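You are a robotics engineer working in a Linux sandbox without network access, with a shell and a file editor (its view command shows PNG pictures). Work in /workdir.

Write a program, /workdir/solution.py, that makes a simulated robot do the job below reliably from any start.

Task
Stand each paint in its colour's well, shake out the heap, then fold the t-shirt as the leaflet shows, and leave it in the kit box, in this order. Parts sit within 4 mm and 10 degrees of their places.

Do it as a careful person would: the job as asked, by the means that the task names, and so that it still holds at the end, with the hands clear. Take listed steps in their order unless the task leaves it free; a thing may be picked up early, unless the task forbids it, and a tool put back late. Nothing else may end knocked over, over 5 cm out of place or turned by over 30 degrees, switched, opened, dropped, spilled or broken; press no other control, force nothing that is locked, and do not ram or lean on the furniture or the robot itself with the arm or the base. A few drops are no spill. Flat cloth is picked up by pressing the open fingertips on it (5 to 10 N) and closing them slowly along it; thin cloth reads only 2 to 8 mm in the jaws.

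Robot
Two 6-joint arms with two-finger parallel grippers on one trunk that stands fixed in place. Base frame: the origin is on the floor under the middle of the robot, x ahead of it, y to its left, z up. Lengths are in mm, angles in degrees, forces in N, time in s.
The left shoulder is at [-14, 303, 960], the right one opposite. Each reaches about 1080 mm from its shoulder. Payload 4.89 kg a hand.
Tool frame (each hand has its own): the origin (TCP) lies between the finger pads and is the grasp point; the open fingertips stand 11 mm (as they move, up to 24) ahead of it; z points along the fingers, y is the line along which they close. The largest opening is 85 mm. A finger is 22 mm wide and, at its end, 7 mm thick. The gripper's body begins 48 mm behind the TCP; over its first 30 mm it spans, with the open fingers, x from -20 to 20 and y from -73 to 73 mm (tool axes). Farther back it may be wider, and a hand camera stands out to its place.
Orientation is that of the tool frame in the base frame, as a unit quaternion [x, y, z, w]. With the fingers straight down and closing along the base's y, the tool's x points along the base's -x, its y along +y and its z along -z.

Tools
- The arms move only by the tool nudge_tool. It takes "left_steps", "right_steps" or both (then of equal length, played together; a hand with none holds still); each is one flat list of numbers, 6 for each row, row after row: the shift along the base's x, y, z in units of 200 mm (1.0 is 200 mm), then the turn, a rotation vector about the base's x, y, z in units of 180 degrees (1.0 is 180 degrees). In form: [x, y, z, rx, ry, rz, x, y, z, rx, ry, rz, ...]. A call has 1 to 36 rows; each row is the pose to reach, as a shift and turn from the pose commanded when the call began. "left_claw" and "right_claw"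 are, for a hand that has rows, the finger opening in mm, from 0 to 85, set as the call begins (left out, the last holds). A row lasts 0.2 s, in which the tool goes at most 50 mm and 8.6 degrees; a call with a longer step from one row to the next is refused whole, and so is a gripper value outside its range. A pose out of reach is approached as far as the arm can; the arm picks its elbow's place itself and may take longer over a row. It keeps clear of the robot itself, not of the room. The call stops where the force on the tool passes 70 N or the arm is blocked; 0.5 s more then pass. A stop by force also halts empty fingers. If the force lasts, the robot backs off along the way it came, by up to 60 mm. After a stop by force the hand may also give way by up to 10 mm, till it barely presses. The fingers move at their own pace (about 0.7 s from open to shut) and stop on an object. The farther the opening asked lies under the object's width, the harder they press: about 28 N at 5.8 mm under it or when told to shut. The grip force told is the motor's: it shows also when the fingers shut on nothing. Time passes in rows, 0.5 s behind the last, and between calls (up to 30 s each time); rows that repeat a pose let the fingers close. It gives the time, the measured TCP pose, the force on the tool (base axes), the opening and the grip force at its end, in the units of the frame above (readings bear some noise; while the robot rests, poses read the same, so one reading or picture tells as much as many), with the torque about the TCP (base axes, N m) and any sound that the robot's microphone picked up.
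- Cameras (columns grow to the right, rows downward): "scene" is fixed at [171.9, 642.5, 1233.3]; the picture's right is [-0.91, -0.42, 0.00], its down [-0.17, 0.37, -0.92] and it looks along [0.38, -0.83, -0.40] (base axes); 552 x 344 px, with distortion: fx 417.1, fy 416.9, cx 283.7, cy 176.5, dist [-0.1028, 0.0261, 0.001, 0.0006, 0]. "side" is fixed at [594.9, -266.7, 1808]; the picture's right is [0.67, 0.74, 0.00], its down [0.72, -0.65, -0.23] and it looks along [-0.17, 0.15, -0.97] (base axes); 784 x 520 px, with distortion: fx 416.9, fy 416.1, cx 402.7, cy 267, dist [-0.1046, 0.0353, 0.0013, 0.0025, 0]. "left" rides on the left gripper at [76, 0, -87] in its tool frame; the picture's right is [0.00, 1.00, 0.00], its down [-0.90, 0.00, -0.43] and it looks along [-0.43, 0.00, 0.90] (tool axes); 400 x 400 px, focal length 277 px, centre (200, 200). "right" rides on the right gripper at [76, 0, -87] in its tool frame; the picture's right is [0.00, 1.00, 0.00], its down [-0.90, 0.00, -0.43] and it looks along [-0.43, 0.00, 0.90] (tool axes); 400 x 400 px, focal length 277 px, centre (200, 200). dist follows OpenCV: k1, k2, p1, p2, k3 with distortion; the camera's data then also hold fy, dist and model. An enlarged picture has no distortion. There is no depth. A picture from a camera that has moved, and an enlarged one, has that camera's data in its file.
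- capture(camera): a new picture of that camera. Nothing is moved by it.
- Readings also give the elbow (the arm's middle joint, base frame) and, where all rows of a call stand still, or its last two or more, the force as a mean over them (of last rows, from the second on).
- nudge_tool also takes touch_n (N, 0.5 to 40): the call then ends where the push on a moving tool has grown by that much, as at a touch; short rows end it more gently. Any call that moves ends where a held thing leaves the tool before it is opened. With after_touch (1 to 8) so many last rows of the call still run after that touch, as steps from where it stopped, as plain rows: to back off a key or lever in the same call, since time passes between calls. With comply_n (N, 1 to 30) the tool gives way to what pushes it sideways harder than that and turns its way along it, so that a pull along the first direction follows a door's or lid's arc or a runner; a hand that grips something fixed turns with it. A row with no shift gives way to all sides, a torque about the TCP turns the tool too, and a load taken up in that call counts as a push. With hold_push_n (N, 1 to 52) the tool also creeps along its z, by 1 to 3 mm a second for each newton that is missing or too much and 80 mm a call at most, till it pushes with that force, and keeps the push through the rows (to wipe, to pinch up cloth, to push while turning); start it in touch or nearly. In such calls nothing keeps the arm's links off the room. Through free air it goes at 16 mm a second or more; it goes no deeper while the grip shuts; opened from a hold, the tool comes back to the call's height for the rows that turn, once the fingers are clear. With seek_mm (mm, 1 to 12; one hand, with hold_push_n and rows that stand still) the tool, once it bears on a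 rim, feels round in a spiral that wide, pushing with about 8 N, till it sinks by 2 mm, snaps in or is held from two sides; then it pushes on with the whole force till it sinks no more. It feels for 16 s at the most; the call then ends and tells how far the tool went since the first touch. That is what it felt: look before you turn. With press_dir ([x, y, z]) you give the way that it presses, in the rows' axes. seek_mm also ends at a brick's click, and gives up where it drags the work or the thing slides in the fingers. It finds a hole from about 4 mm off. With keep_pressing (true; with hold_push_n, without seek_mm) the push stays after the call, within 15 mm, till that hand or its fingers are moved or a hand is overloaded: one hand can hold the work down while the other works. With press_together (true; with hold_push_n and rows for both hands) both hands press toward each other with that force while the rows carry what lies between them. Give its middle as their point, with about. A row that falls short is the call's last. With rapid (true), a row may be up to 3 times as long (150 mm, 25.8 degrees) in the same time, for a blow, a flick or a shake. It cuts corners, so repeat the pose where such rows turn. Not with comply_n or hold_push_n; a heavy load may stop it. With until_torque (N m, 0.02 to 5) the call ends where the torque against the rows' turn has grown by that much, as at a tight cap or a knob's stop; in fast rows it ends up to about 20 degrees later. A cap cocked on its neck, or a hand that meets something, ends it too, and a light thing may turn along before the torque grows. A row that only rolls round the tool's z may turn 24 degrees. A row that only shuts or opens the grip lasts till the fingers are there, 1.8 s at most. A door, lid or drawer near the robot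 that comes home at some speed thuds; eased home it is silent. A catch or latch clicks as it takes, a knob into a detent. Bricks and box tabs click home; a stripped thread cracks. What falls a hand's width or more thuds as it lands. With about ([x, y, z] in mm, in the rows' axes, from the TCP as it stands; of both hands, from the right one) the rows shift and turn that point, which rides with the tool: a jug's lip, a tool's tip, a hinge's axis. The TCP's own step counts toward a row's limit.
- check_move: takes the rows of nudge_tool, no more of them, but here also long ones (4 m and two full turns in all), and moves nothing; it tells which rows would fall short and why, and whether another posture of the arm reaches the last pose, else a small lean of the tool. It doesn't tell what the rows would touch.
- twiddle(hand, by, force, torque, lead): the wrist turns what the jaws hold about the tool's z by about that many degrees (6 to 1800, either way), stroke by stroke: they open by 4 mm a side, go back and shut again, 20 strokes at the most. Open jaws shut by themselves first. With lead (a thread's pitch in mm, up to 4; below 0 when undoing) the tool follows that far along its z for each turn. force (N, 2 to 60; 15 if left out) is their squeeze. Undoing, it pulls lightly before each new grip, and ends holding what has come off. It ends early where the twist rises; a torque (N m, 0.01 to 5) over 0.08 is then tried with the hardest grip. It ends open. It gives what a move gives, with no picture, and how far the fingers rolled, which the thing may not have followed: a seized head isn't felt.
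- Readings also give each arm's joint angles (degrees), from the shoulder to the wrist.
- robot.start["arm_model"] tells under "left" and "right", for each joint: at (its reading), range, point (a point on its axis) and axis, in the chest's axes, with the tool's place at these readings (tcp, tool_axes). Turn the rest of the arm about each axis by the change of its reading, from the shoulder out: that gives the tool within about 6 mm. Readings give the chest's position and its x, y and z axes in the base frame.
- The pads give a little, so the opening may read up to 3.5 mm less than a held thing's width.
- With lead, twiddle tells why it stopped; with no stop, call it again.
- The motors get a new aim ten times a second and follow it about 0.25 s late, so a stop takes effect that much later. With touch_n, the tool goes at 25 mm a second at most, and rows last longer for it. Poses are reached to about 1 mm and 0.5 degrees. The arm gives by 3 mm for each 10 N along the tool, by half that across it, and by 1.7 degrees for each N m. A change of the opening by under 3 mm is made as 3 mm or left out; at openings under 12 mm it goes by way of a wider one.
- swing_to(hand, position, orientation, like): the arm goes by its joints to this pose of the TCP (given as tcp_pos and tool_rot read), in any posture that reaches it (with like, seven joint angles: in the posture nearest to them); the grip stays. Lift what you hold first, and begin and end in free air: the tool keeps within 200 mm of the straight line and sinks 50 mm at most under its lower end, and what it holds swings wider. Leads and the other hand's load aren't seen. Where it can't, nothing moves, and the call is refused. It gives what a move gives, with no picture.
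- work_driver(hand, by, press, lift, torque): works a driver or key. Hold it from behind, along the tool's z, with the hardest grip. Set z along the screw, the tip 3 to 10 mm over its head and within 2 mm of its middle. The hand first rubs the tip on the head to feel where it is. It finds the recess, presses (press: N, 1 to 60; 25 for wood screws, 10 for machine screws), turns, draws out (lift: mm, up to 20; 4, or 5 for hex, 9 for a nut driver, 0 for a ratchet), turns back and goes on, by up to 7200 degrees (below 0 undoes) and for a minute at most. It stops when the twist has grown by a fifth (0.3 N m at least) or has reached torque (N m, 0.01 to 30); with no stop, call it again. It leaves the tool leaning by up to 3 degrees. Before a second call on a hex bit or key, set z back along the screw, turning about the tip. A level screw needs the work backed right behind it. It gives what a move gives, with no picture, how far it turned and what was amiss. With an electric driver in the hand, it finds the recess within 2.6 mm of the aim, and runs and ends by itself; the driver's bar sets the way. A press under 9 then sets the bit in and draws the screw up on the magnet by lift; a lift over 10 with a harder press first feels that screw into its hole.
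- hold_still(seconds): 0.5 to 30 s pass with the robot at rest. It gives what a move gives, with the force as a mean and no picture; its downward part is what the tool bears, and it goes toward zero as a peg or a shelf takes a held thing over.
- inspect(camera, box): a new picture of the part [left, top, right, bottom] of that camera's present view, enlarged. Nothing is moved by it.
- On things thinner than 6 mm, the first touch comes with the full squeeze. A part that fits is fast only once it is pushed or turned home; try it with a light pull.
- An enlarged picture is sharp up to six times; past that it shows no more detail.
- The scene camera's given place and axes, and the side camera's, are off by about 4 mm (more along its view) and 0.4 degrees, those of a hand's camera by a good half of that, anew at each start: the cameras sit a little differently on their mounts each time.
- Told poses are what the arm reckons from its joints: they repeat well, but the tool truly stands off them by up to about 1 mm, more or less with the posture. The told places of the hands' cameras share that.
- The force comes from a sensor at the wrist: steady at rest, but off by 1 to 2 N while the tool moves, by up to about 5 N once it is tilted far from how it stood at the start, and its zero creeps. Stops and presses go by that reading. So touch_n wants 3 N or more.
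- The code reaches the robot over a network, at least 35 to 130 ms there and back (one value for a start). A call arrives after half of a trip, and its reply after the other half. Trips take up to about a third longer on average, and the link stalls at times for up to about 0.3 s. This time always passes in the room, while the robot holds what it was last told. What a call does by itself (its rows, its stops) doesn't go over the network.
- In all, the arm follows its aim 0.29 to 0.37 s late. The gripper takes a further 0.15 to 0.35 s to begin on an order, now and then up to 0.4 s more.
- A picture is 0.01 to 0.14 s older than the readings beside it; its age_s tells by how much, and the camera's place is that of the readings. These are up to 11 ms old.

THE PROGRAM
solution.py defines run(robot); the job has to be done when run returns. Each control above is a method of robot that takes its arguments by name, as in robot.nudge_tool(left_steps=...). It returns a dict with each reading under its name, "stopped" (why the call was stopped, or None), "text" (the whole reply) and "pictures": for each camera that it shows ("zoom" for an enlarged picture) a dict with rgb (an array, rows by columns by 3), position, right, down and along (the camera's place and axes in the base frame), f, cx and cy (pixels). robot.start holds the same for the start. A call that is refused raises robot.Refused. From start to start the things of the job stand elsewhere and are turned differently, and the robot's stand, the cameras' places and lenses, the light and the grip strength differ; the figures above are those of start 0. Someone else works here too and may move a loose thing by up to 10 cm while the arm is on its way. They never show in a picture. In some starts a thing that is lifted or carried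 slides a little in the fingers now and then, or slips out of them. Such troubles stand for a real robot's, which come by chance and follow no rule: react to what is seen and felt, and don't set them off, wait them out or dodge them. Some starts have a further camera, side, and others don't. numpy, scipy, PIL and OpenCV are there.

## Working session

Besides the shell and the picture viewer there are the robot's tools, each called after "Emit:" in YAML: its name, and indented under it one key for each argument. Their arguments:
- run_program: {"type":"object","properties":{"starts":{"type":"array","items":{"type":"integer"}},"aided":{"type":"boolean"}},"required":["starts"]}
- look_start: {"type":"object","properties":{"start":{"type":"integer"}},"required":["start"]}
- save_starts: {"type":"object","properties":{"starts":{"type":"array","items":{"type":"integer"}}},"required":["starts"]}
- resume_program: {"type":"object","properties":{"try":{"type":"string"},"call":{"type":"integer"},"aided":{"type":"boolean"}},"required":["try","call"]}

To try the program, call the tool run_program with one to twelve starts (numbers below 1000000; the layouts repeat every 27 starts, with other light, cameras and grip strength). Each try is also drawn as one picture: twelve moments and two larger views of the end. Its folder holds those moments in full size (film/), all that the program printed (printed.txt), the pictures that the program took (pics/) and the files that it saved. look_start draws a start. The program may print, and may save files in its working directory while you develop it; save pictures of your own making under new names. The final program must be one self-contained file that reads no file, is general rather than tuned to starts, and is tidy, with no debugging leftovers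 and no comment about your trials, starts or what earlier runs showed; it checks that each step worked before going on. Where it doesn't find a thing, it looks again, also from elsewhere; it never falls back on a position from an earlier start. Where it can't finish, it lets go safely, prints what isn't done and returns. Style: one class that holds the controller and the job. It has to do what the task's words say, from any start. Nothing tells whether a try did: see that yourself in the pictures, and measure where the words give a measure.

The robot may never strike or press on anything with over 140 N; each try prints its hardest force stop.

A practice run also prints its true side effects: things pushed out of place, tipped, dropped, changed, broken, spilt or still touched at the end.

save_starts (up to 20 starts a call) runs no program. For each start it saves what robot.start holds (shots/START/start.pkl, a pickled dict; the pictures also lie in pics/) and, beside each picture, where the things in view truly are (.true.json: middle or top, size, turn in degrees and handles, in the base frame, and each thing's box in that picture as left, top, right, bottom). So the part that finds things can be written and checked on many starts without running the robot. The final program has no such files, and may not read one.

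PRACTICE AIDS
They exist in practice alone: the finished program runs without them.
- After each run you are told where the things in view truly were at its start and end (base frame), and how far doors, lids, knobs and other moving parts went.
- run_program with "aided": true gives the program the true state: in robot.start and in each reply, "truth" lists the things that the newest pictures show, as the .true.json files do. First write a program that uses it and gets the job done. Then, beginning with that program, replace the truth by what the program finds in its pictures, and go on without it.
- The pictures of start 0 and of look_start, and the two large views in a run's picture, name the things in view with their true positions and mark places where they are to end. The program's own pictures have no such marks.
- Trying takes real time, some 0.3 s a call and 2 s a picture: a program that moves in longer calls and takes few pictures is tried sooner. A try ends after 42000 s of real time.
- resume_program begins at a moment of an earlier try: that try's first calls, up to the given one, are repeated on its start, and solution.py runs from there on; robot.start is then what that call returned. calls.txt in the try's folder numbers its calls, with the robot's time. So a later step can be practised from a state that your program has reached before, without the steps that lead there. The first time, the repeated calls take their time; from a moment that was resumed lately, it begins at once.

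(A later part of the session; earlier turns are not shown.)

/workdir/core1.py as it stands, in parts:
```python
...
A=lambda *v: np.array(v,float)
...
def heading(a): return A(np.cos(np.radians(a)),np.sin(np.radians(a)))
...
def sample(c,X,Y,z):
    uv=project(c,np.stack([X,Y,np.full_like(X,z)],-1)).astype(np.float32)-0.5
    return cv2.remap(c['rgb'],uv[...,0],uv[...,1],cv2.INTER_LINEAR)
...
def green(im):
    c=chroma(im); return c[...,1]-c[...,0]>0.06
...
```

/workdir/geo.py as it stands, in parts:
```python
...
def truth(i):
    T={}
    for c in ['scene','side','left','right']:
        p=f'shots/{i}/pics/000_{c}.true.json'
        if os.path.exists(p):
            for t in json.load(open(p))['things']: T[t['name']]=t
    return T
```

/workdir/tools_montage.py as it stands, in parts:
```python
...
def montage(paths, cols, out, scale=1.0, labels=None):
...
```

```bash
cd /workdir && cat fake.py && cat t1.py && cat geo.py && cat tools_montage.py && ls runs runs/006_start0 2>/dev/null
```

```text
# kinematic stand-in for the robot: catches errors and unreachable poses before a real try
import sys, pickle, numpy as np, importlib.util, copy
from scipy.spatial.transform import Rotation as Rot
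from core0 import ik
from geo import truth
class Refused(Exception): pass
class Fake:
    Refused=Refused
    def __init__(s,i):
        s.start=pickle.load(open(f'shots/{i}/start.pkl','rb')); s.start['truth']=list(truth(i).values()); s.st={k:v for k,v in s.start.items() if k!='pictures'}
    def nudge_tool(s,**kw):
        st=s.st=dict(s.st); st['stopped']=None; st['text']=''; n=0
        for h in('left','right'):
            if h+'_steps' not in kw: continue
            rows=np.array(kw[h+'_steps']).reshape(-1,6); n=len(rows); assert n<=36
            p0=np.array(st[h+'_tcp_pos']); R0=Rot.from_quat(st[h+'_tool_rot']); pp,Rp=p0,R0; m=3 if kw.get('rapid') else 1; q6=st[h+'_joint angles'][6]
            for r in rows:
                p=p0+r[:3]*200; R=Rot.from_rotvec(r[3:]*np.pi)*R0
                if np.linalg.norm(p-pp)>50*m or np.degrees((R*Rp.inv()).magnitude())>8.6*m: raise Refused('step')
                pp,Rp=p,R; j=ik(h,p,R.as_matrix())
                if j is None: print('   !! unreachable',h,p.round()); continue
                j=j[0]
                if abs(j[5])>170 or abs(j[5]-q6)>90 or j[2]>150 or j[3]<-60 or not 15<j[4]<165: print('   !! joint',h,p.round(),j.round())
                q6=j[5]; st[h+'_joint angles']=[j[0],j[1],0,*j[2:]]
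            st[h+'_tcp_pos']=p.round(1).tolist(); st[h+'_tool_rot']=R.as_quat().tolist()
            if h+'_claw' in kw: st[h+'_opening']=max(kw[h+'_claw'],4)
        st['t']+=0.2*n+0.7
        return st
    def capture(s,camera): return {'pictures':s.start['pictures'],'truth':s.start['truth']}
    def inspect(s,camera,box): return {'pictures':{'zoom':s.start['pictures'][camera]}}
    def hold_still(s,seconds): return s.st
from fake import *
import solution, copy, io, contextlib
class F(Fake):
    n=0
    def capture(s,camera):
        r=Fake.capture(s,camera); s.n+=1; r=copy.deepcopy(r)
        t=[t for t in r['truth'] if 'shirt' in t['name']][0]; p=s.st['right_tcp_pos']
        if s.n in(4,5): t['own_corners']=[[p[0],p[1],p[2]-445]]*4; s.p=p
        if s.n in(6,7): t['own_corners']=[[s.p[0],s.p[1],741]]*4; t['neck']=[p[0],p[1],741]
        if s.n>8: t['own_corners']=[[p[0],p[1],p[2]-330]]*4
        return r
solution.yellow=lambda im: np.ones(im.shape[:2],bool)
g=solution.green; solution.green=lambda im: np.arange(im.shape[0])[:,None]*np.ones(im.shape[:2])>XF
for k in solution.HEAPS:
    f=F(k); XF=(solution.HEAPS[k][0]-660-100)/2
    o=io.StringIO()
    try:
        with contextlib.redirect_stdout(o): solution.run(f)
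    except Exception as e: print(k,'EXC',repr(e), o.getvalue()[-300:])
    print(k,f.st['t'],[l for l in o.getvalue().split('\n') if '!!' in l or 'SHORT' in l or 'grasp' in l][:6])
import numpy as np, cv2, json, os, pickle
from PIL import Image
def project(c,P):
    P=np.asarray(P,float); d=P-np.asarray(c['position'])
    z=d@np.asarray(c['along']); x=d@np.asarray(c['right'])/z; y=d@np.asarray(c['down'])/z
    r2=x*x+y*y
    if c.get('dist') is not None:
        k1,k2,p1,p2,k3=c['dist']; k=1+k1*r2+k2*r2**2+k3*r2**3
        x,y=x*k+2*p1*x*y+p2*(r2+2*x*x), y*k+p1*(r2+2*y*y)+2*p2*x*y
    u=c['f']*x+c['cx']; v=c.get('fy',c['f'])*y+c['cy']
    bad=(z<=1)|(r2>3)
    return np.stack([np.where(bad,-1e4,u),np.where(bad,-1e4,v)],-1)
def ortho(c,x0,x1,y0,y1,z=740,res=2.):
    xs=np.arange(x1,x0,-res); ys=np.arange(y1,y0,-res)
    X,Y=np.meshgrid(xs,ys,indexing='ij')
    uv=project(c,np.stack([X,Y,np.full_like(X,z)],-1)).astype(np.float32)-0.5
    return cv2.remap(c['rgb'],uv[...,0],uv[...,1],cv2.INTER_LINEAR)
def loadpic(p):
    c=json.load(open(p.replace('.png','.json'))); c['rgb']=np.array(Image.open(p).convert('RGB')); return c
def truth(i):
    T={}
    for c in ['scene','side','left','right']:
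        p=f'shots/{i}/pics/000_{c}.true.json'
        if os.path.exists(p):
            for t in json.load(open(p))['things']: T[t['name']]=t
    return T
import sys, numpy as np
from PIL import Image, ImageDraw
def montage(paths, cols, out, scale=1.0, labels=None):
    ims=[Image.open(p).convert('RGB') if isinstance(p,str) else Image.fromarray(p) for p in paths]
    w=int(max(i.width for i in ims)*scale); h=int(max(i.height for i in ims)*scale)
    rows=(len(ims)+cols-1)//cols
    M=Image.new('RGB',(w*cols,h*rows))
    for k,im in enumerate(ims):
        im=im.resize((int(im.width*scale),int(im.height*scale)),Image.LANCZOS)
        d=ImageDraw.Draw(im); d.text((3,3),str(labels[k]) if labels else str(k),fill=(255,255,0))
        M.paste(im,((k%cols)*w,(k//cols)*h))
    M.save(out)
runs:
003_start1
004_start1
005_start0
005_start14
005_start2
005_start20
005_start23
005_start7
006_start0
006_start1
006_start12
006_start13
006_start14
006_start18
006_start19
006_start2
006_start22
006_start23
006_start7
006_start8

runs/006_start0:
calls.txt
film
film.png
pics
printed.txt
solution.py
```

View /workdir/start0/pics/000_side.png

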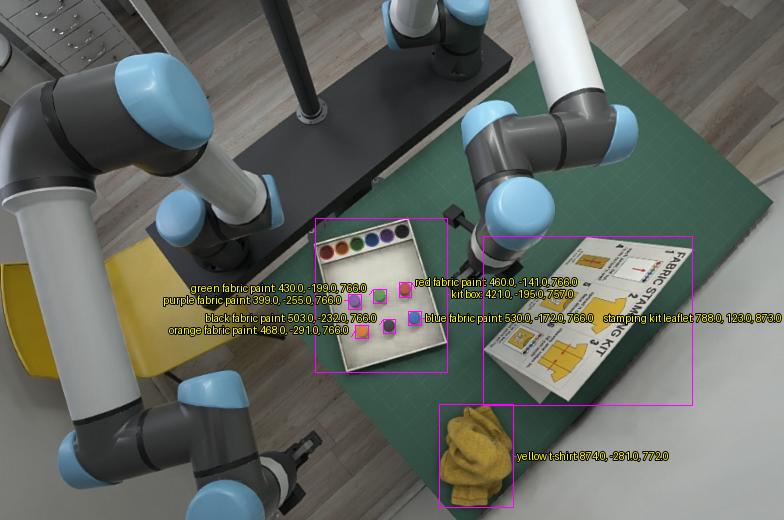

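```bash
cd /workdir && ls view | head -50; cat runs/006_start0/printed.txt | cut -c1-260; ls runs/006_start0/pics runs/006_start0/film
```

```text
a.png
b.png
    shirt [[794, -280, 741], [867, -277, 741], [917, -382, 741], [823, -200, 741]] [956.0, -308.0, 745.0] 0.2 851.0
variant 0 (1, 1, 0, 180)
front 186 box left -5.869638266352553
grasp [ 901.41792337 -371.17415649  765.          -53.22507511    0.
   -0.        ]
[7.7s real 107] pressed L[536, 580, 1359, 0, -12, 0] o85.1 F[0.2, 0.9, 0.3] R[901, -371, 766, -53, 0, 0] o29.7 F[-0.3, 0.5, 3.8]
[9.2s real 192] fast pinch L[536, 580, 1359, 0, -12, 0] o85.1 F[0.7, 0.9, 0.1] R[901, -371, 766, -53, 0, 0] o2.3 F[0.6, 0.5, 3.0]
[18.4s real 513] hang L[487, 483, 1080, -90, 0, -45] o85.1 F[-1.1, 0.0, -1.6] R[485, 104, 1233, 37, 0, 0] o2.3 F[0.2, -0.3, -0.5]
    shirt [[494, 164, 742], [462, 170, 887], [500, 121, 1203], [450, 60, 775]] [457.0, 160.0, 1009.0] 0.1 1224.0
  SHORT right [281.  -0. 215.  -0.  -0.   0.] chest axes: [[1.0, -0.0001, 0.0], [0.0001, 1.0, 0.0], [0.0, 0.0, 1.0]]
  SHORT left [ 0. 64.  6.  0.  0. -9.] chest axes: [[1.0, -0.0001, 0.0], [0.0001, 1.0, 0.0], [0.0, 0.0, 1.0]]
[21.3s real 566] part laid L[486, 180, 1053, -90, 0, -4] o85.1 F[-0.5, 0.6, -0.4] R[477, 104, 1233, 37, 0, 0] o2.3 F[0.4, 0.3, -0.3]
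    shirt [[495, 165, 742], [450, 169, 887], [491, 121, 1203], [449, 57, 775]] [446.0, 158.0, 1009.0] 0.1 1224.0
  SHORT left [ 37. 122. 272.  -2.   0.  -4.] chest axes: [[1.0, 0.0, 0.0], [0.0, 1.0, 0.0], [0.0, 0.0, 1.0]]
  SHORT left [ 37. 122. 286.  -2.   0.  -4.] chest axes: [[1.0, 0.0, 0.0], [0.0, 1.0, 0.0], [0.0, 0.0, 1.0]]
[24.8s real 631] pressed L[486, 179, 1051, -90, 0, -4] o29.7 F[-0.2, 0.1, -0.1] R[477, 104, 1233, 37, 0, 0] o2.3 F[0.9, -0.1, -0.5]
[26.1s real 652] fast pinch L[486, 179, 1051, -90, 0, -4] o0.0 F[-0.3, 0.4, -0.3] R[477, 104, 1233, 37, 0, 0] o2.3 F[0.4, -0.1, -0.2]
  SHORT left [ 37. 122. 272.  -2.   0.  -4.] chest axes: [[1.0, 0.0, 0.0], [0.0, 1.0, 0.0], [0.0, 0.0, 1.0]]
  SHORT left [ 37. 122. 292.  -2.   0.  -4.] chest axes: [[1.0, 0.0, 0.0], [0.0, 1.0, 0.0], [0.0, 0.0, 1.0]]
[29.5s real 703] touch L[486, 179, 1051, -90, 0, -4] o30.0 F[0.0, 0.3, -0.4] R[477, 104, 1233, 37, 0, 0] o2.3 F[0.4, 0.1, -0.2]
[31.2s real 729] slow pinch L[486, 179, 1046, -90, 0, -4] o0.0 F[-0.2, 0.2, 0.1] R[477, 104, 1233, 37, 0, 0] o2.3 F[0.6, 0.1, 0.1]
  SHORT left [  30. -230.  -82.   -0.    0.   -4.] chest axes: [[1.0, 0.0, 0.0], [0.0, 1.0, 0.0], [0.0, 0.0, 1.0]]
  SHORT right [ 21.  35. 103. -53.  -6.  -8.] chest axes: [[1.0, 0.0, 0.0], [0.0, 1.0, 0.0], [0.0, 0.0, 1.0]]
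[32.2s real 746] both up L[486, 179, 1048, -90, 0, -4] o0.0 F[-0.2, -0.2, 0.0] R[477, 104, 1233, 37, 0, 0] o2.3 F[0.5, 0.2, 0.0]
    shirt [[495, 165, 742], [454, 170, 887], [491, 121, 1203], [447, 59, 775]] [448.0, 159.0, 1009.0] 0.1 1224.0
[34.5s real 782] stretch 185 L[455, 424, 1130, -90, 0, 0] o0.0 F[-0.1, -0.2, -0.1] R[456, 54, 1130, 90, 7, 8] o2.3 F[0.4, 0.2, -0.3]
[35.4s real 797] stretch 195 L[456, 434, 1130, -90, 0, 0] o0.0 F[0.1, -0.2, -0.2] R[456, 44, 1130, 90, 7, 8] o2.3 F[0.9, 0.2, 0.0]
[36.3s real 812] stretch 205 L[456, 445, 1129, -90, 0, 0] o0.0 F[-0.4, -0.2, -0.1] R[456, 34, 1130, 90, 6, 7] o2.3 F[0.3, 0.2, -0.1]
[37.2s real 826] stretch 215 L[456, 454, 1130, -90, 0, 0] o0.0 F[0.0, -0.1, 0.0] R[456, 25, 1130, 90, 7, 7] o2.3 F[0.4, 0.8, -0.2]
[38.1s real 842] stretch 225 L[456, 464, 1130, -90, 0, 0] o0.0 F[0.0, -0.4, -0.1] R[456, 14, 1131, 90, 7, 7] o2.3 F[0.3, 0.7, 0.2]
    shirt [[494, 166, 742], [390, 66, 788], [455, 40, 1102], [415, 43, 749]] [393.0, 38.0, 913.0] 0.15 1124.0
[40.4s real 887] shaken L[456, 464, 1130, -90, 0, 0] o0.0 F[-0.3, -0.6, 0.0] R[456, 13, 1130, 90, 7, 8] o2.3 F[-0.4, 0.3, 0.0]
    shirt [[491, 160, 742], [409, 66, 785], [457, 40, 1102], [428, 20, 741]] [389.0, 12.0, 910.0] 0.16 1124.0
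drop 388.0
[46.4s real 1004] laid L[262, 464, 775, -90, -27, -6] o0.0 F[2.6, 1.5, 0.6] R[261, 14, 776, 90, 4, 9] o2.3 F[0.5, 0.0, 0.7]
    shirt [[505, 115, 742], [518, -18, 742], [261, 42, 748], [525, -48, 744]] [448.0, -8.0, 742.0] 0.33 793.0
[51.9s real 1052] clear L[472, 239, 1289, 0, -12, 0] o39.9 F[1.1, 0.6, 0.6] R[400, -100, 1100, 20, 0, 0] o30.4 F[0.6, 0.0, -0.3]
    shirt [[505, 115, 742], [518, -18, 742], [265, 44, 744], [525, -48, 744]] [449.0, -8.0, 742.0] 0.34 793.0
runs/006_start0/film:
00_0s.png
01_7s.png
02_17s.png
03_19s.png
04_24s.png
05_29s.png
06_34s.png
07_38s.png
08_40s.png
09_46s.png
10_52s.png
11_54s.png

runs/006_start0/pics:
000_left.json
000_left.png
000_right.json
000_right.png
000_scene.json
000_scene.png
000_side.json
000_side.png
002_left.json
002_left.png
003_right.json
003_right.png
008_right.json
008_right.png
012_left.json
012_left.png
013_scene.json
013_scene.png
015_left.json
015_left.png
016_side.json
016_side.png
027_left.json
027_left.png
035_scene.json
035_scene.png
036_side.json
036_side.png
038_scene.json
038_scene.png
041_side.json
041_side.png
046_left.json
046_left.png
047_zoom.json
047_zoom.png
```

```bash
cd /workdir && python -c "
from tools_montage import montage
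import glob
ps=[]
for k in (1,7,19,12,13,23,22,2,18,8,14,0):
    z=sorted(glob.glob(f'runs/006_start{k}/pics/*_left.png'))
    ps.append(z[-1])
montage(ps,4,'view/a.png',1.0,labels=[1,7,19,12,13,23,22,2,18,8,14,0])
"; ls runs/003_start1/pics runs/004_start1/pics pics | head -70
```

```text
pics:

runs/003_start1/pics:
000_left.json
000_left.png
000_right.json
000_right.png
000_scene.json
000_scene.png
000_side.json
000_side.png
001_zoom.json
001_zoom.png
002_zoom.json
002_zoom.png
003_zoom.json
003_zoom.png
004_zoom.json
004_zoom.png
005_zoom.json
005_zoom.png
008_left.json
008_left.png

runs/004_start1/pics:
000_left.json
000_left.png
000_right.json
000_right.png
000_scene.json
000_scene.png
000_side.json
000_side.png
002_right.json
002_right.png
004_right.json
004_right.png
009_right.json
009_right.png
010_scene.json
010_scene.png
012_scene.json
012_scene.png
015_side.json
015_side.png
017_left.json
017_left.png
018_scene.json
018_scene.png
020_left.json
020_left.png
023_left.json
023_left.png
```

View /workdir/view/a.png

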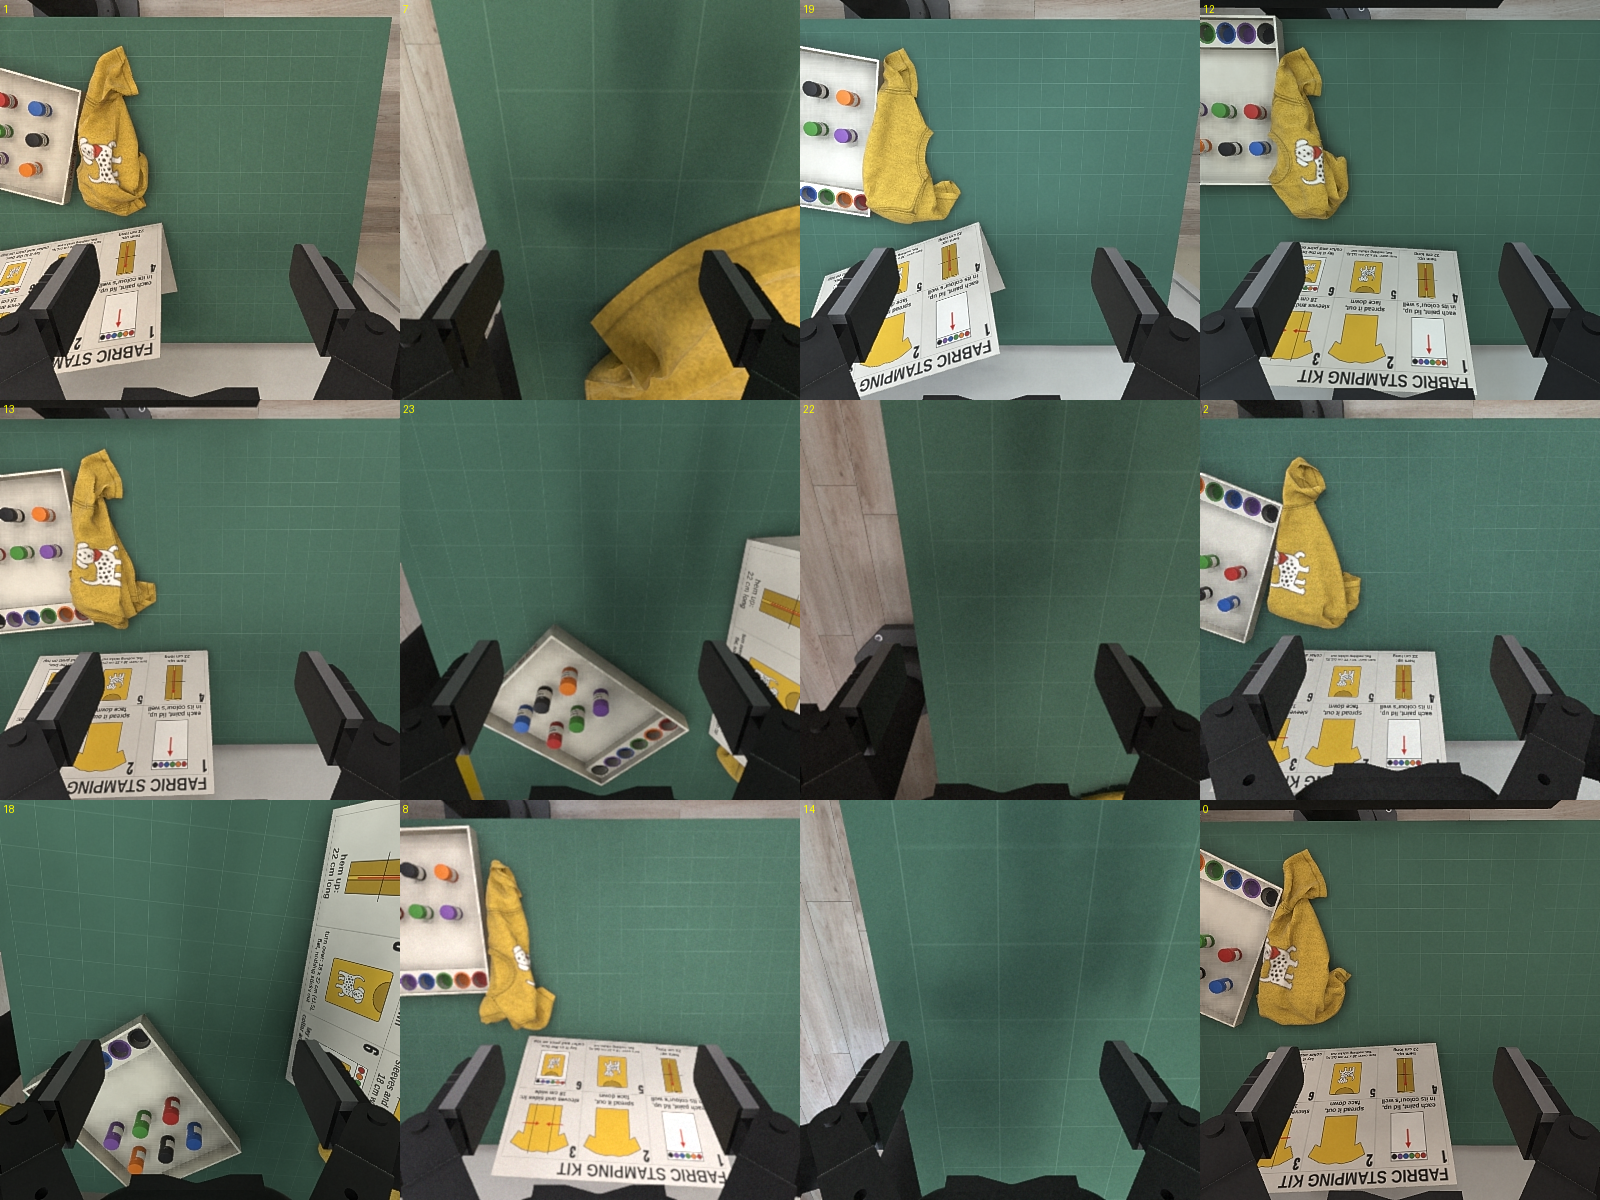

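```bash
cd /workdir && python -c "
from tools_montage import montage
import glob
ps=[]
ks=(1,7,19,12,13,2,8,14,0)
for k in ks:
    z=sorted(glob.glob(f'runs/006_start{k}/pics/*_scene.png'))
    ps.append(z[1])
montage(ps,3,'view/a.png',1.0,labels=ks)
montage(sorted(glob.glob('runs/003_start1/pics/*_zoom.png')),3,'view/b.png',1.0)
"
```

```text
(no output)
```

View /workdir/view/a.png

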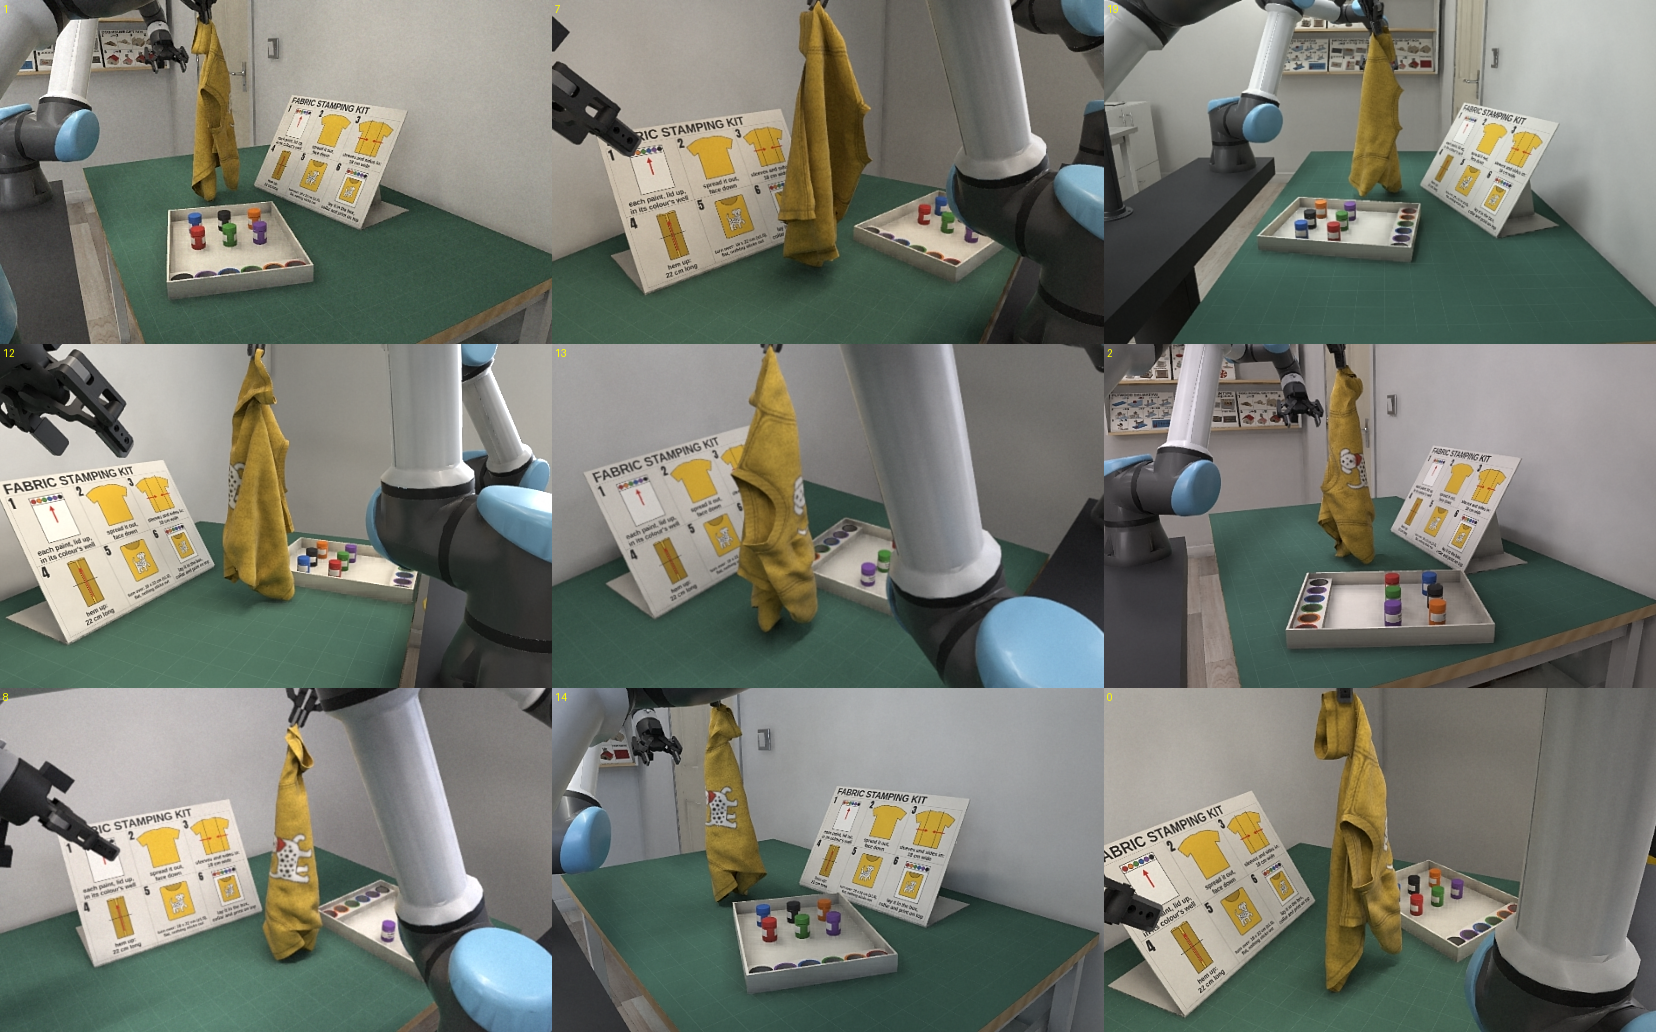

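View /workdir/view/b.png

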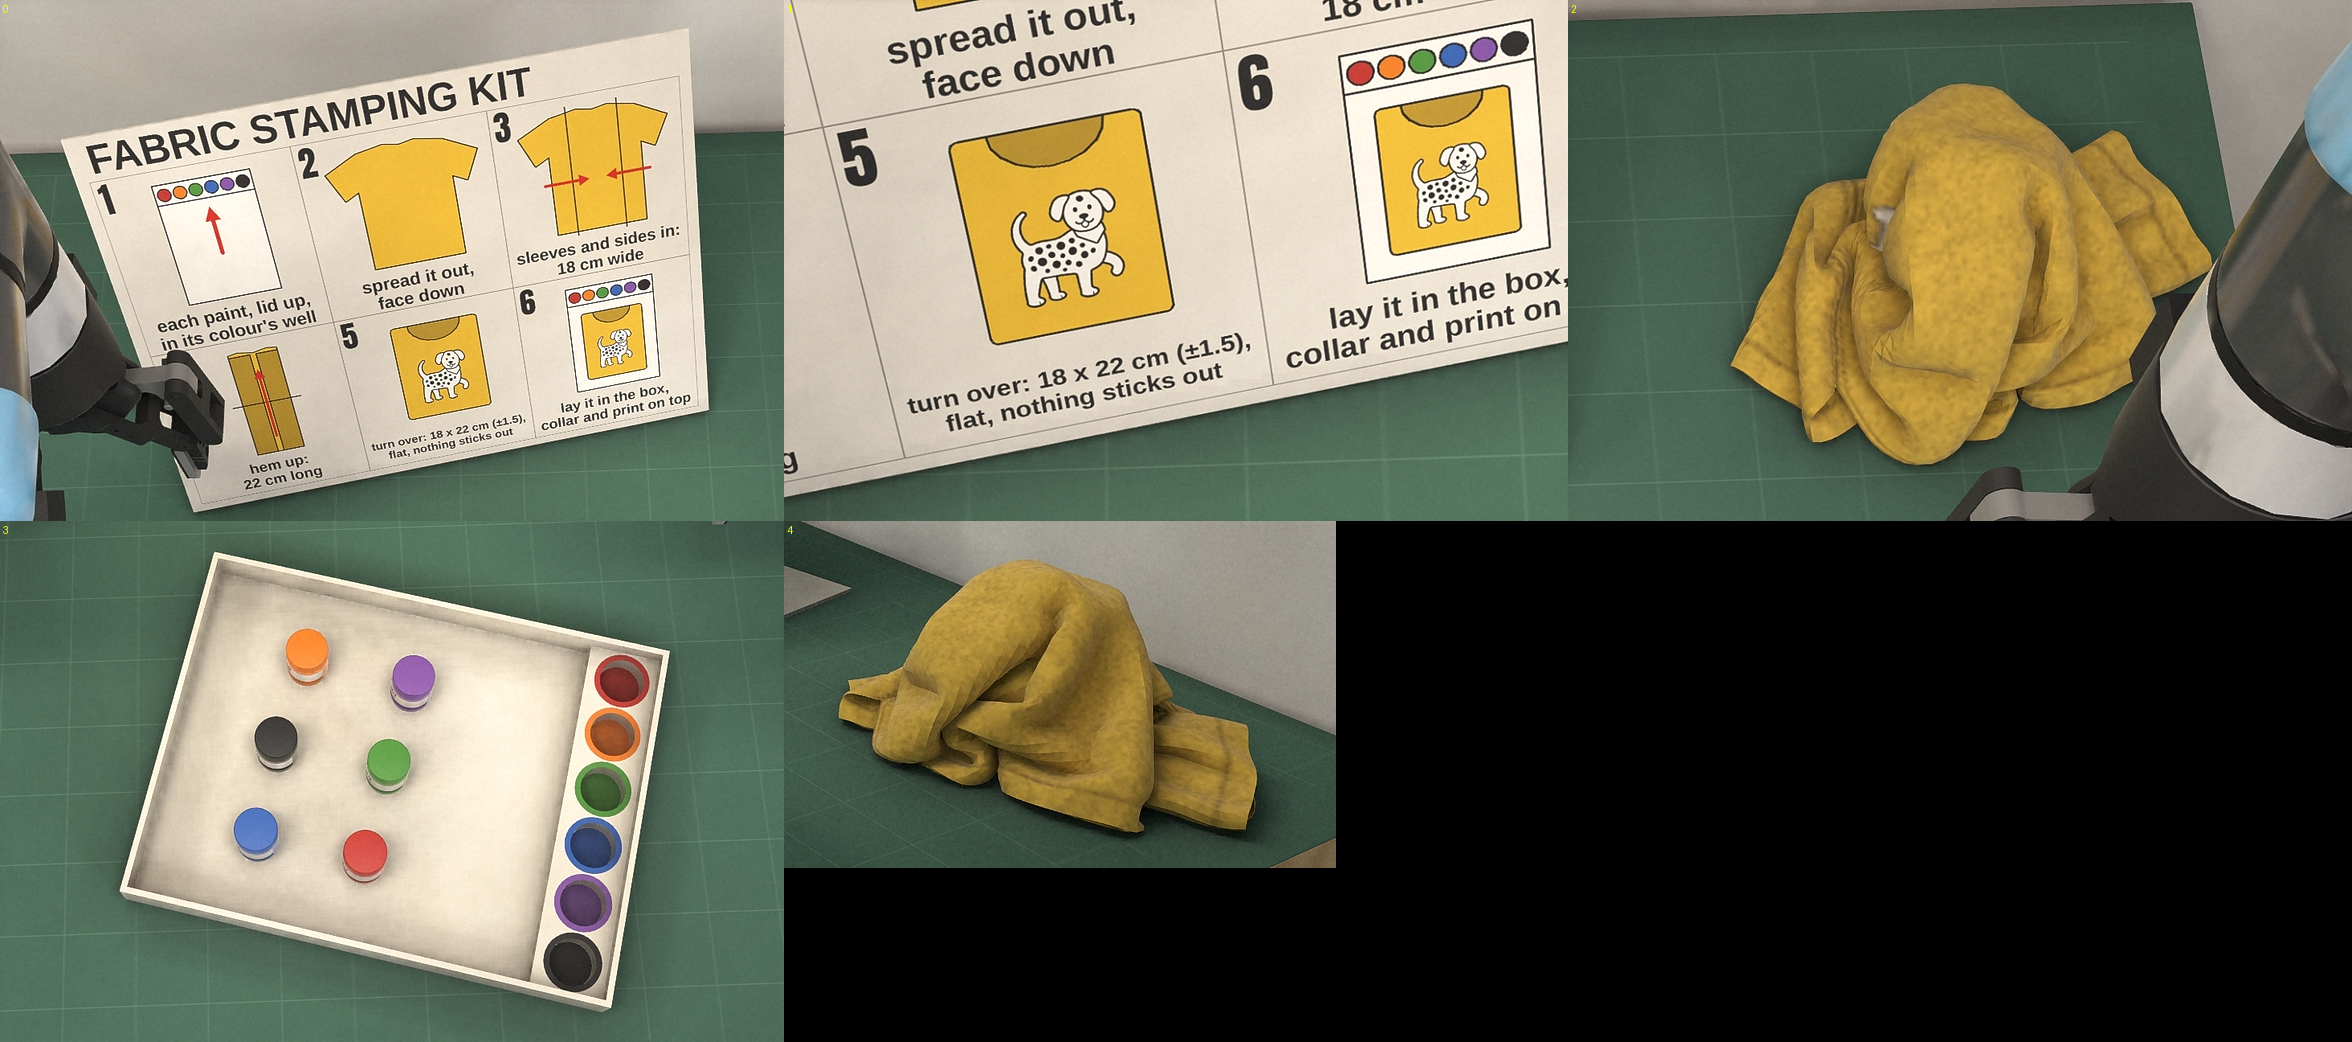

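```bash
cd /workdir && cat > t2.py <<'E'
from geo import *
import numpy as np, cv2
T=truth(1); print(T['stamping kit leaflet']); print(T['yellow t-shirt']); print(T['kit box'])
im=cv2.imread('runs/003_start1/pics/001_zoom.png')
src=np.float32([[61,139],[690,29],[709,409],[194,512]]); dst=np.float32([[0,0],[1680,0],[1680,1188],[0,1188]])
w=cv2.warpPerspective(im,cv2.getPerspectiveTransform(src,dst),(1680,1188),flags=cv2.INTER_CUBIC)
cv2.imwrite('view/a.png',w[130:640,560:1680])
E
python t2.py
```

```text
{'name': 'stamping kit leaflet', 'centre': [816.0, 207.0, 873.0], 'size': [420.0, 193.0, 265.0], 'yaw': -80.0, 'tilt': 0, 'foot_top_z': [740.0, 1005.0], 'box': [285, 241, 400, 399]}
{'name': 'yellow t-shirt', 'centre': [858.0, -222.0, 772.0], 'corners': [[778.0, -142.0, 744.0], [866.0, -349.0, 748.0], [938.0, -295.0, 742.0], [822.0, -105.0, 743.0]], 'top_z': 851.0, 'own_corners': [[781.0, -201.0, 741.0], [853.0, -217.0, 741.0], [873.0, -331.0, 741.0], [830.0, -132.0, 741.0]], 'lies_open': 0.21, 'neck': [930.0, -270.0, 745.0], 'box': [101, 260, 232, 366]}
{'name': 'kit box', 'centre': [463.0, 46.0, 757.0], 'size': [256.0, 338.0, 34.0], 'yaw': 165.0, 'tilt': 0, 'foot_top_z': [740.0, 774.0], 'box': [209, 0, 400, 188]}
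```

View /workdir/view/a.png

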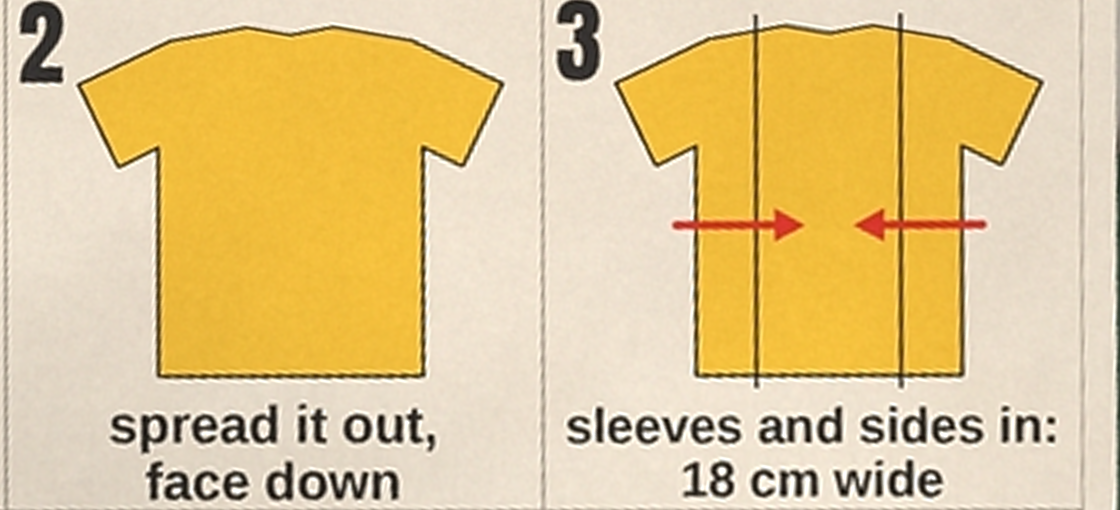

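```bash
cd /workdir && cat > lay.py <<'E'
from geo import *
from core1 import *
import pickle
def rect(c,s,yaw):
    return np.array([A(*c[:2])+i*s[0]/2*heading(yaw)+j*s[1]/2*heading(yaw+90) for i,j in((-1,-1),(1,-1),(1,1),(-1,1))])
def layout(i):
    T=truth(i); st=pickle.load(open(f'shots/{i}/start.pkl','rb'))
    X,Y=np.meshgrid(np.arange(100,1200,4.),np.arange(-600,1200,4.),indexing='ij')
    g=np.zeros(X.shape,bool)
    for n,c in st['pictures'].items():
        g|=green(sample(c,X,Y,TABLE))
    g=cv2.morphologyEx(g.astype(np.uint8),cv2.MORPH_OPEN,np.ones((9,9)))>0
    return T,g,X,Y
if __name__=='__main__':
    ims=[]; out={}
    for i in range(27):
        T,g,X,Y=layout(i); b=T['kit box']; l=T.get('stamping kit leaflet'); h=T.get('yellow t-shirt')
        xf=X[g].min(); yl=Y[g].max()
        B=rect(b['centre'],b['size'],b['yaw']); L=rect(l['centre'],l['size'],l['yaw'])
        out[i]=dict(xf=xf,yl=yl,B=B,L=L,box=b,leaf=l,heap=h)
        print(i,'xf',xf,'yl',yl,'box',b['centre'][:2],b['yaw'],'yb',B[:,1].max().round(),'leaf',l['centre'][:2],l['yaw'],'lx',L[:,0].min().round(),'ly',L[:,1].max().round(),'heap',h and h['centre'][:2])
        im=np.zeros(g.shape+(3,),np.uint8); im[g]=(40,110,60); im=np.ascontiguousarray(im)
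        px=lambda P: np.int32(np.stack([(P[...,1]+600)/4,(P[...,0]-100)/4],-1))
        cv2.fillPoly(im,[px(B)],(220,220,220)); cv2.line(im,tuple(px(B[2]).tolist()),tuple(px(B[3]).tolist()),(255,0,0),4); cv2.fillPoly(im,[px(L)],(150,150,255))
        if h: cv2.circle(im,tuple(px(A(*h['centre'][:2])).tolist()),25,(255,200,0),-1)
        for s in(1,-1):
            for r in(324,915,1020): cv2.circle(im,tuple(px(A(60,420*s)).tolist()),r//4,(255,0,255) if s<0 else (0,255,255),1)
        ims.append(im[::-1,::-1].copy())
    pickle.dump(out,open('layouts.pkl','wb'))
    from tools_montage import montage
    montage(ims,5,'view/a.png',0.8)
E
python lay.py
```

```text
0 xf 184.0 yl 832.0 box [421.0, -195.0] 64.0 yb -6.0 leaf [788.0, 123.0] -87.0 lx 681.0 ly 338.0 heap [874.0, -281.0]
1 xf 100.0 yl 1196.0 box [463.0, 46.0] 165.0 yb 242.0 leaf [816.0, 207.0] -80.0 lx 684.0 ly 431.0 heap [858.0, -222.0]
2 xf 228.0 yl 1016.0 box [521.0, 36.0] 68.0 yb 218.0 leaf [855.0, 342.0] -91.0 lx 755.0 ly 554.0 heap [873.0, 46.0]
3 xf 232.0 yl 948.0 box [600.0, -18.0] 1.0 yb 153.0 leaf [880.0, 286.0] -84.0 lx 762.0 ly 505.0 heap [955.0, -121.0]
4 xf 184.0 yl 1032.0 box [452.0, 8.0] -67.0 yb 192.0 leaf [793.0, 372.0] -90.0 lx 696.0 ly 582.0 heap [827.0, -31.0]
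5 xf 100.0 yl 992.0 box [471.0, -42.0] -125.0 yb 160.0 leaf [821.0, 255.0] -87.0 lx 714.0 ly 470.0 heap [857.0, -71.0]
6 xf 100.0 yl 932.0 box [454.0, -55.0] -175.0 yb 125.0 leaf [836.0, 192.0] -104.0 lx 692.0 ly 419.0 heap [879.0, -109.0]
7 xf 100.0 yl 992.0 box [353.0, 42.0] -13.0 yb 235.0 leaf [754.0, 343.0] -105.0 lx 606.0 ly 571.0 heap [855.0, -136.0]
8 xf 100.0 yl 884.0 box [429.0, 59.0] -90.0 yb 187.0 leaf [826.0, 462.0] -94.0 lx 715.0 ly 678.0 heap [862.0, 17.0]
9 xf 100.0 yl 868.0 box [476.0, -43.0] 52.0 yb 162.0 leaf [805.0, 300.0] -90.0 lx 708.0 ly 510.0 heap [832.0, -55.0]
10 xf 100.0 yl 984.0 box [384.0, 23.0] -162.0 yb 223.0 leaf [764.0, 310.0] -105.0 lx 616.0 ly 538.0 heap [839.0, -71.0]
11 xf 184.0 yl 992.0 box [414.0, 91.0] 87.0 yb 228.0 leaf [784.0, 289.0] -76.0 lx 640.0 ly 516.0 heap [849.0, -15.0]
12 xf 100.0 yl 932.0 box [359.0, -24.0] 90.0 yb 104.0 leaf [786.0, 276.0] -94.0 lx 675.0 ly 492.0 heap [821.0, -130.0]
13 xf 100.0 yl 984.0 box [469.0, 41.0] -84.0 yb 186.0 leaf [806.0, 245.0] -88.0 lx 702.0 ly 458.0 heap [832.0, -72.0]
14 xf 100.0 yl 992.0 box [543.0, 123.0] 156.0 yb 329.0 leaf [858.0, 215.0] -86.0 lx 747.0 ly 431.0 heap [891.0, -125.0]
15 xf 100.0 yl 884.0 box [490.0, -27.0] 125.0 yb 175.0 leaf [837.0, 171.0] -90.0 lx 740.0 ly 381.0 heap [905.0, -166.0]
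16 xf 100.0 yl 1048.0 box [480.0, 78.0] 67.0 yb 262.0 leaf [808.0, 371.0] -93.0 lx 701.0 ly 586.0 heap [856.0, -27.0]
17 xf 100.0 yl 936.0 box [543.0, 24.0] 147.0 yb 235.0 leaf [855.0, 250.0] -90.0 lx 758.0 ly 460.0 heap [917.0, -102.0]
18 xf 224.0 yl 1088.0 box [461.0, 93.0] 38.0 yb 305.0 leaf [803.0, 419.0] -85.0 lx 689.0 ly 637.0 heap [933.0, 34.0]
19 xf 212.0 yl 920.0 box [468.0, 44.0] -99.0 yb 197.0 leaf [840.0, 228.0] -70.0 lx 677.0 ly 458.0 heap [877.0, -187.0]
20 xf 100.0 yl 876.0 box [499.0, -127.0] -78.0 yb 33.0 leaf [838.0, 217.0] -97.0 lx 717.0 ly 437.0 heap [901.0, -181.0]
21 xf 100.0 yl 1016.0 box [448.0, 16.0] 145.0 yb 228.0 leaf [843.0, 312.0] -88.0 lx 739.0 ly 525.0 heap [879.0, -52.0]
22 xf 284.0 yl 956.0 box [586.0, 103.0] -175.0 yb 283.0 leaf [897.0, 206.0] -94.0 lx 786.0 ly 422.0 heap [969.0, -122.0]
23 xf 100.0 yl 1196.0 box [550.0, 143.0] -132.0 yb 351.0 leaf [903.0, 293.0] -87.0 lx 796.0 ly 508.0 heap [948.0, 6.0]
24 xf 100.0 yl 1036.0 box [437.0, 66.0] -58.0 yb 264.0 leaf [795.0, 323.0] -100.0 lx 663.0 ly 547.0 heap [839.0, -25.0]
25 xf 132.0 yl 1068.0 box [543.0, 78.0] -143.0 yb 290.0 leaf [890.0, 352.0] -86.0 lx 779.0 ly 568.0 heap [927.0, -12.0]
26 xf 236.0 yl 932.0 box [484.0, -39.0] -124.0 yb 162.0 leaf [853.0, 304.0] -86.0 lx 742.0 ly 520.0 heap [899.0, -181.0]
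```

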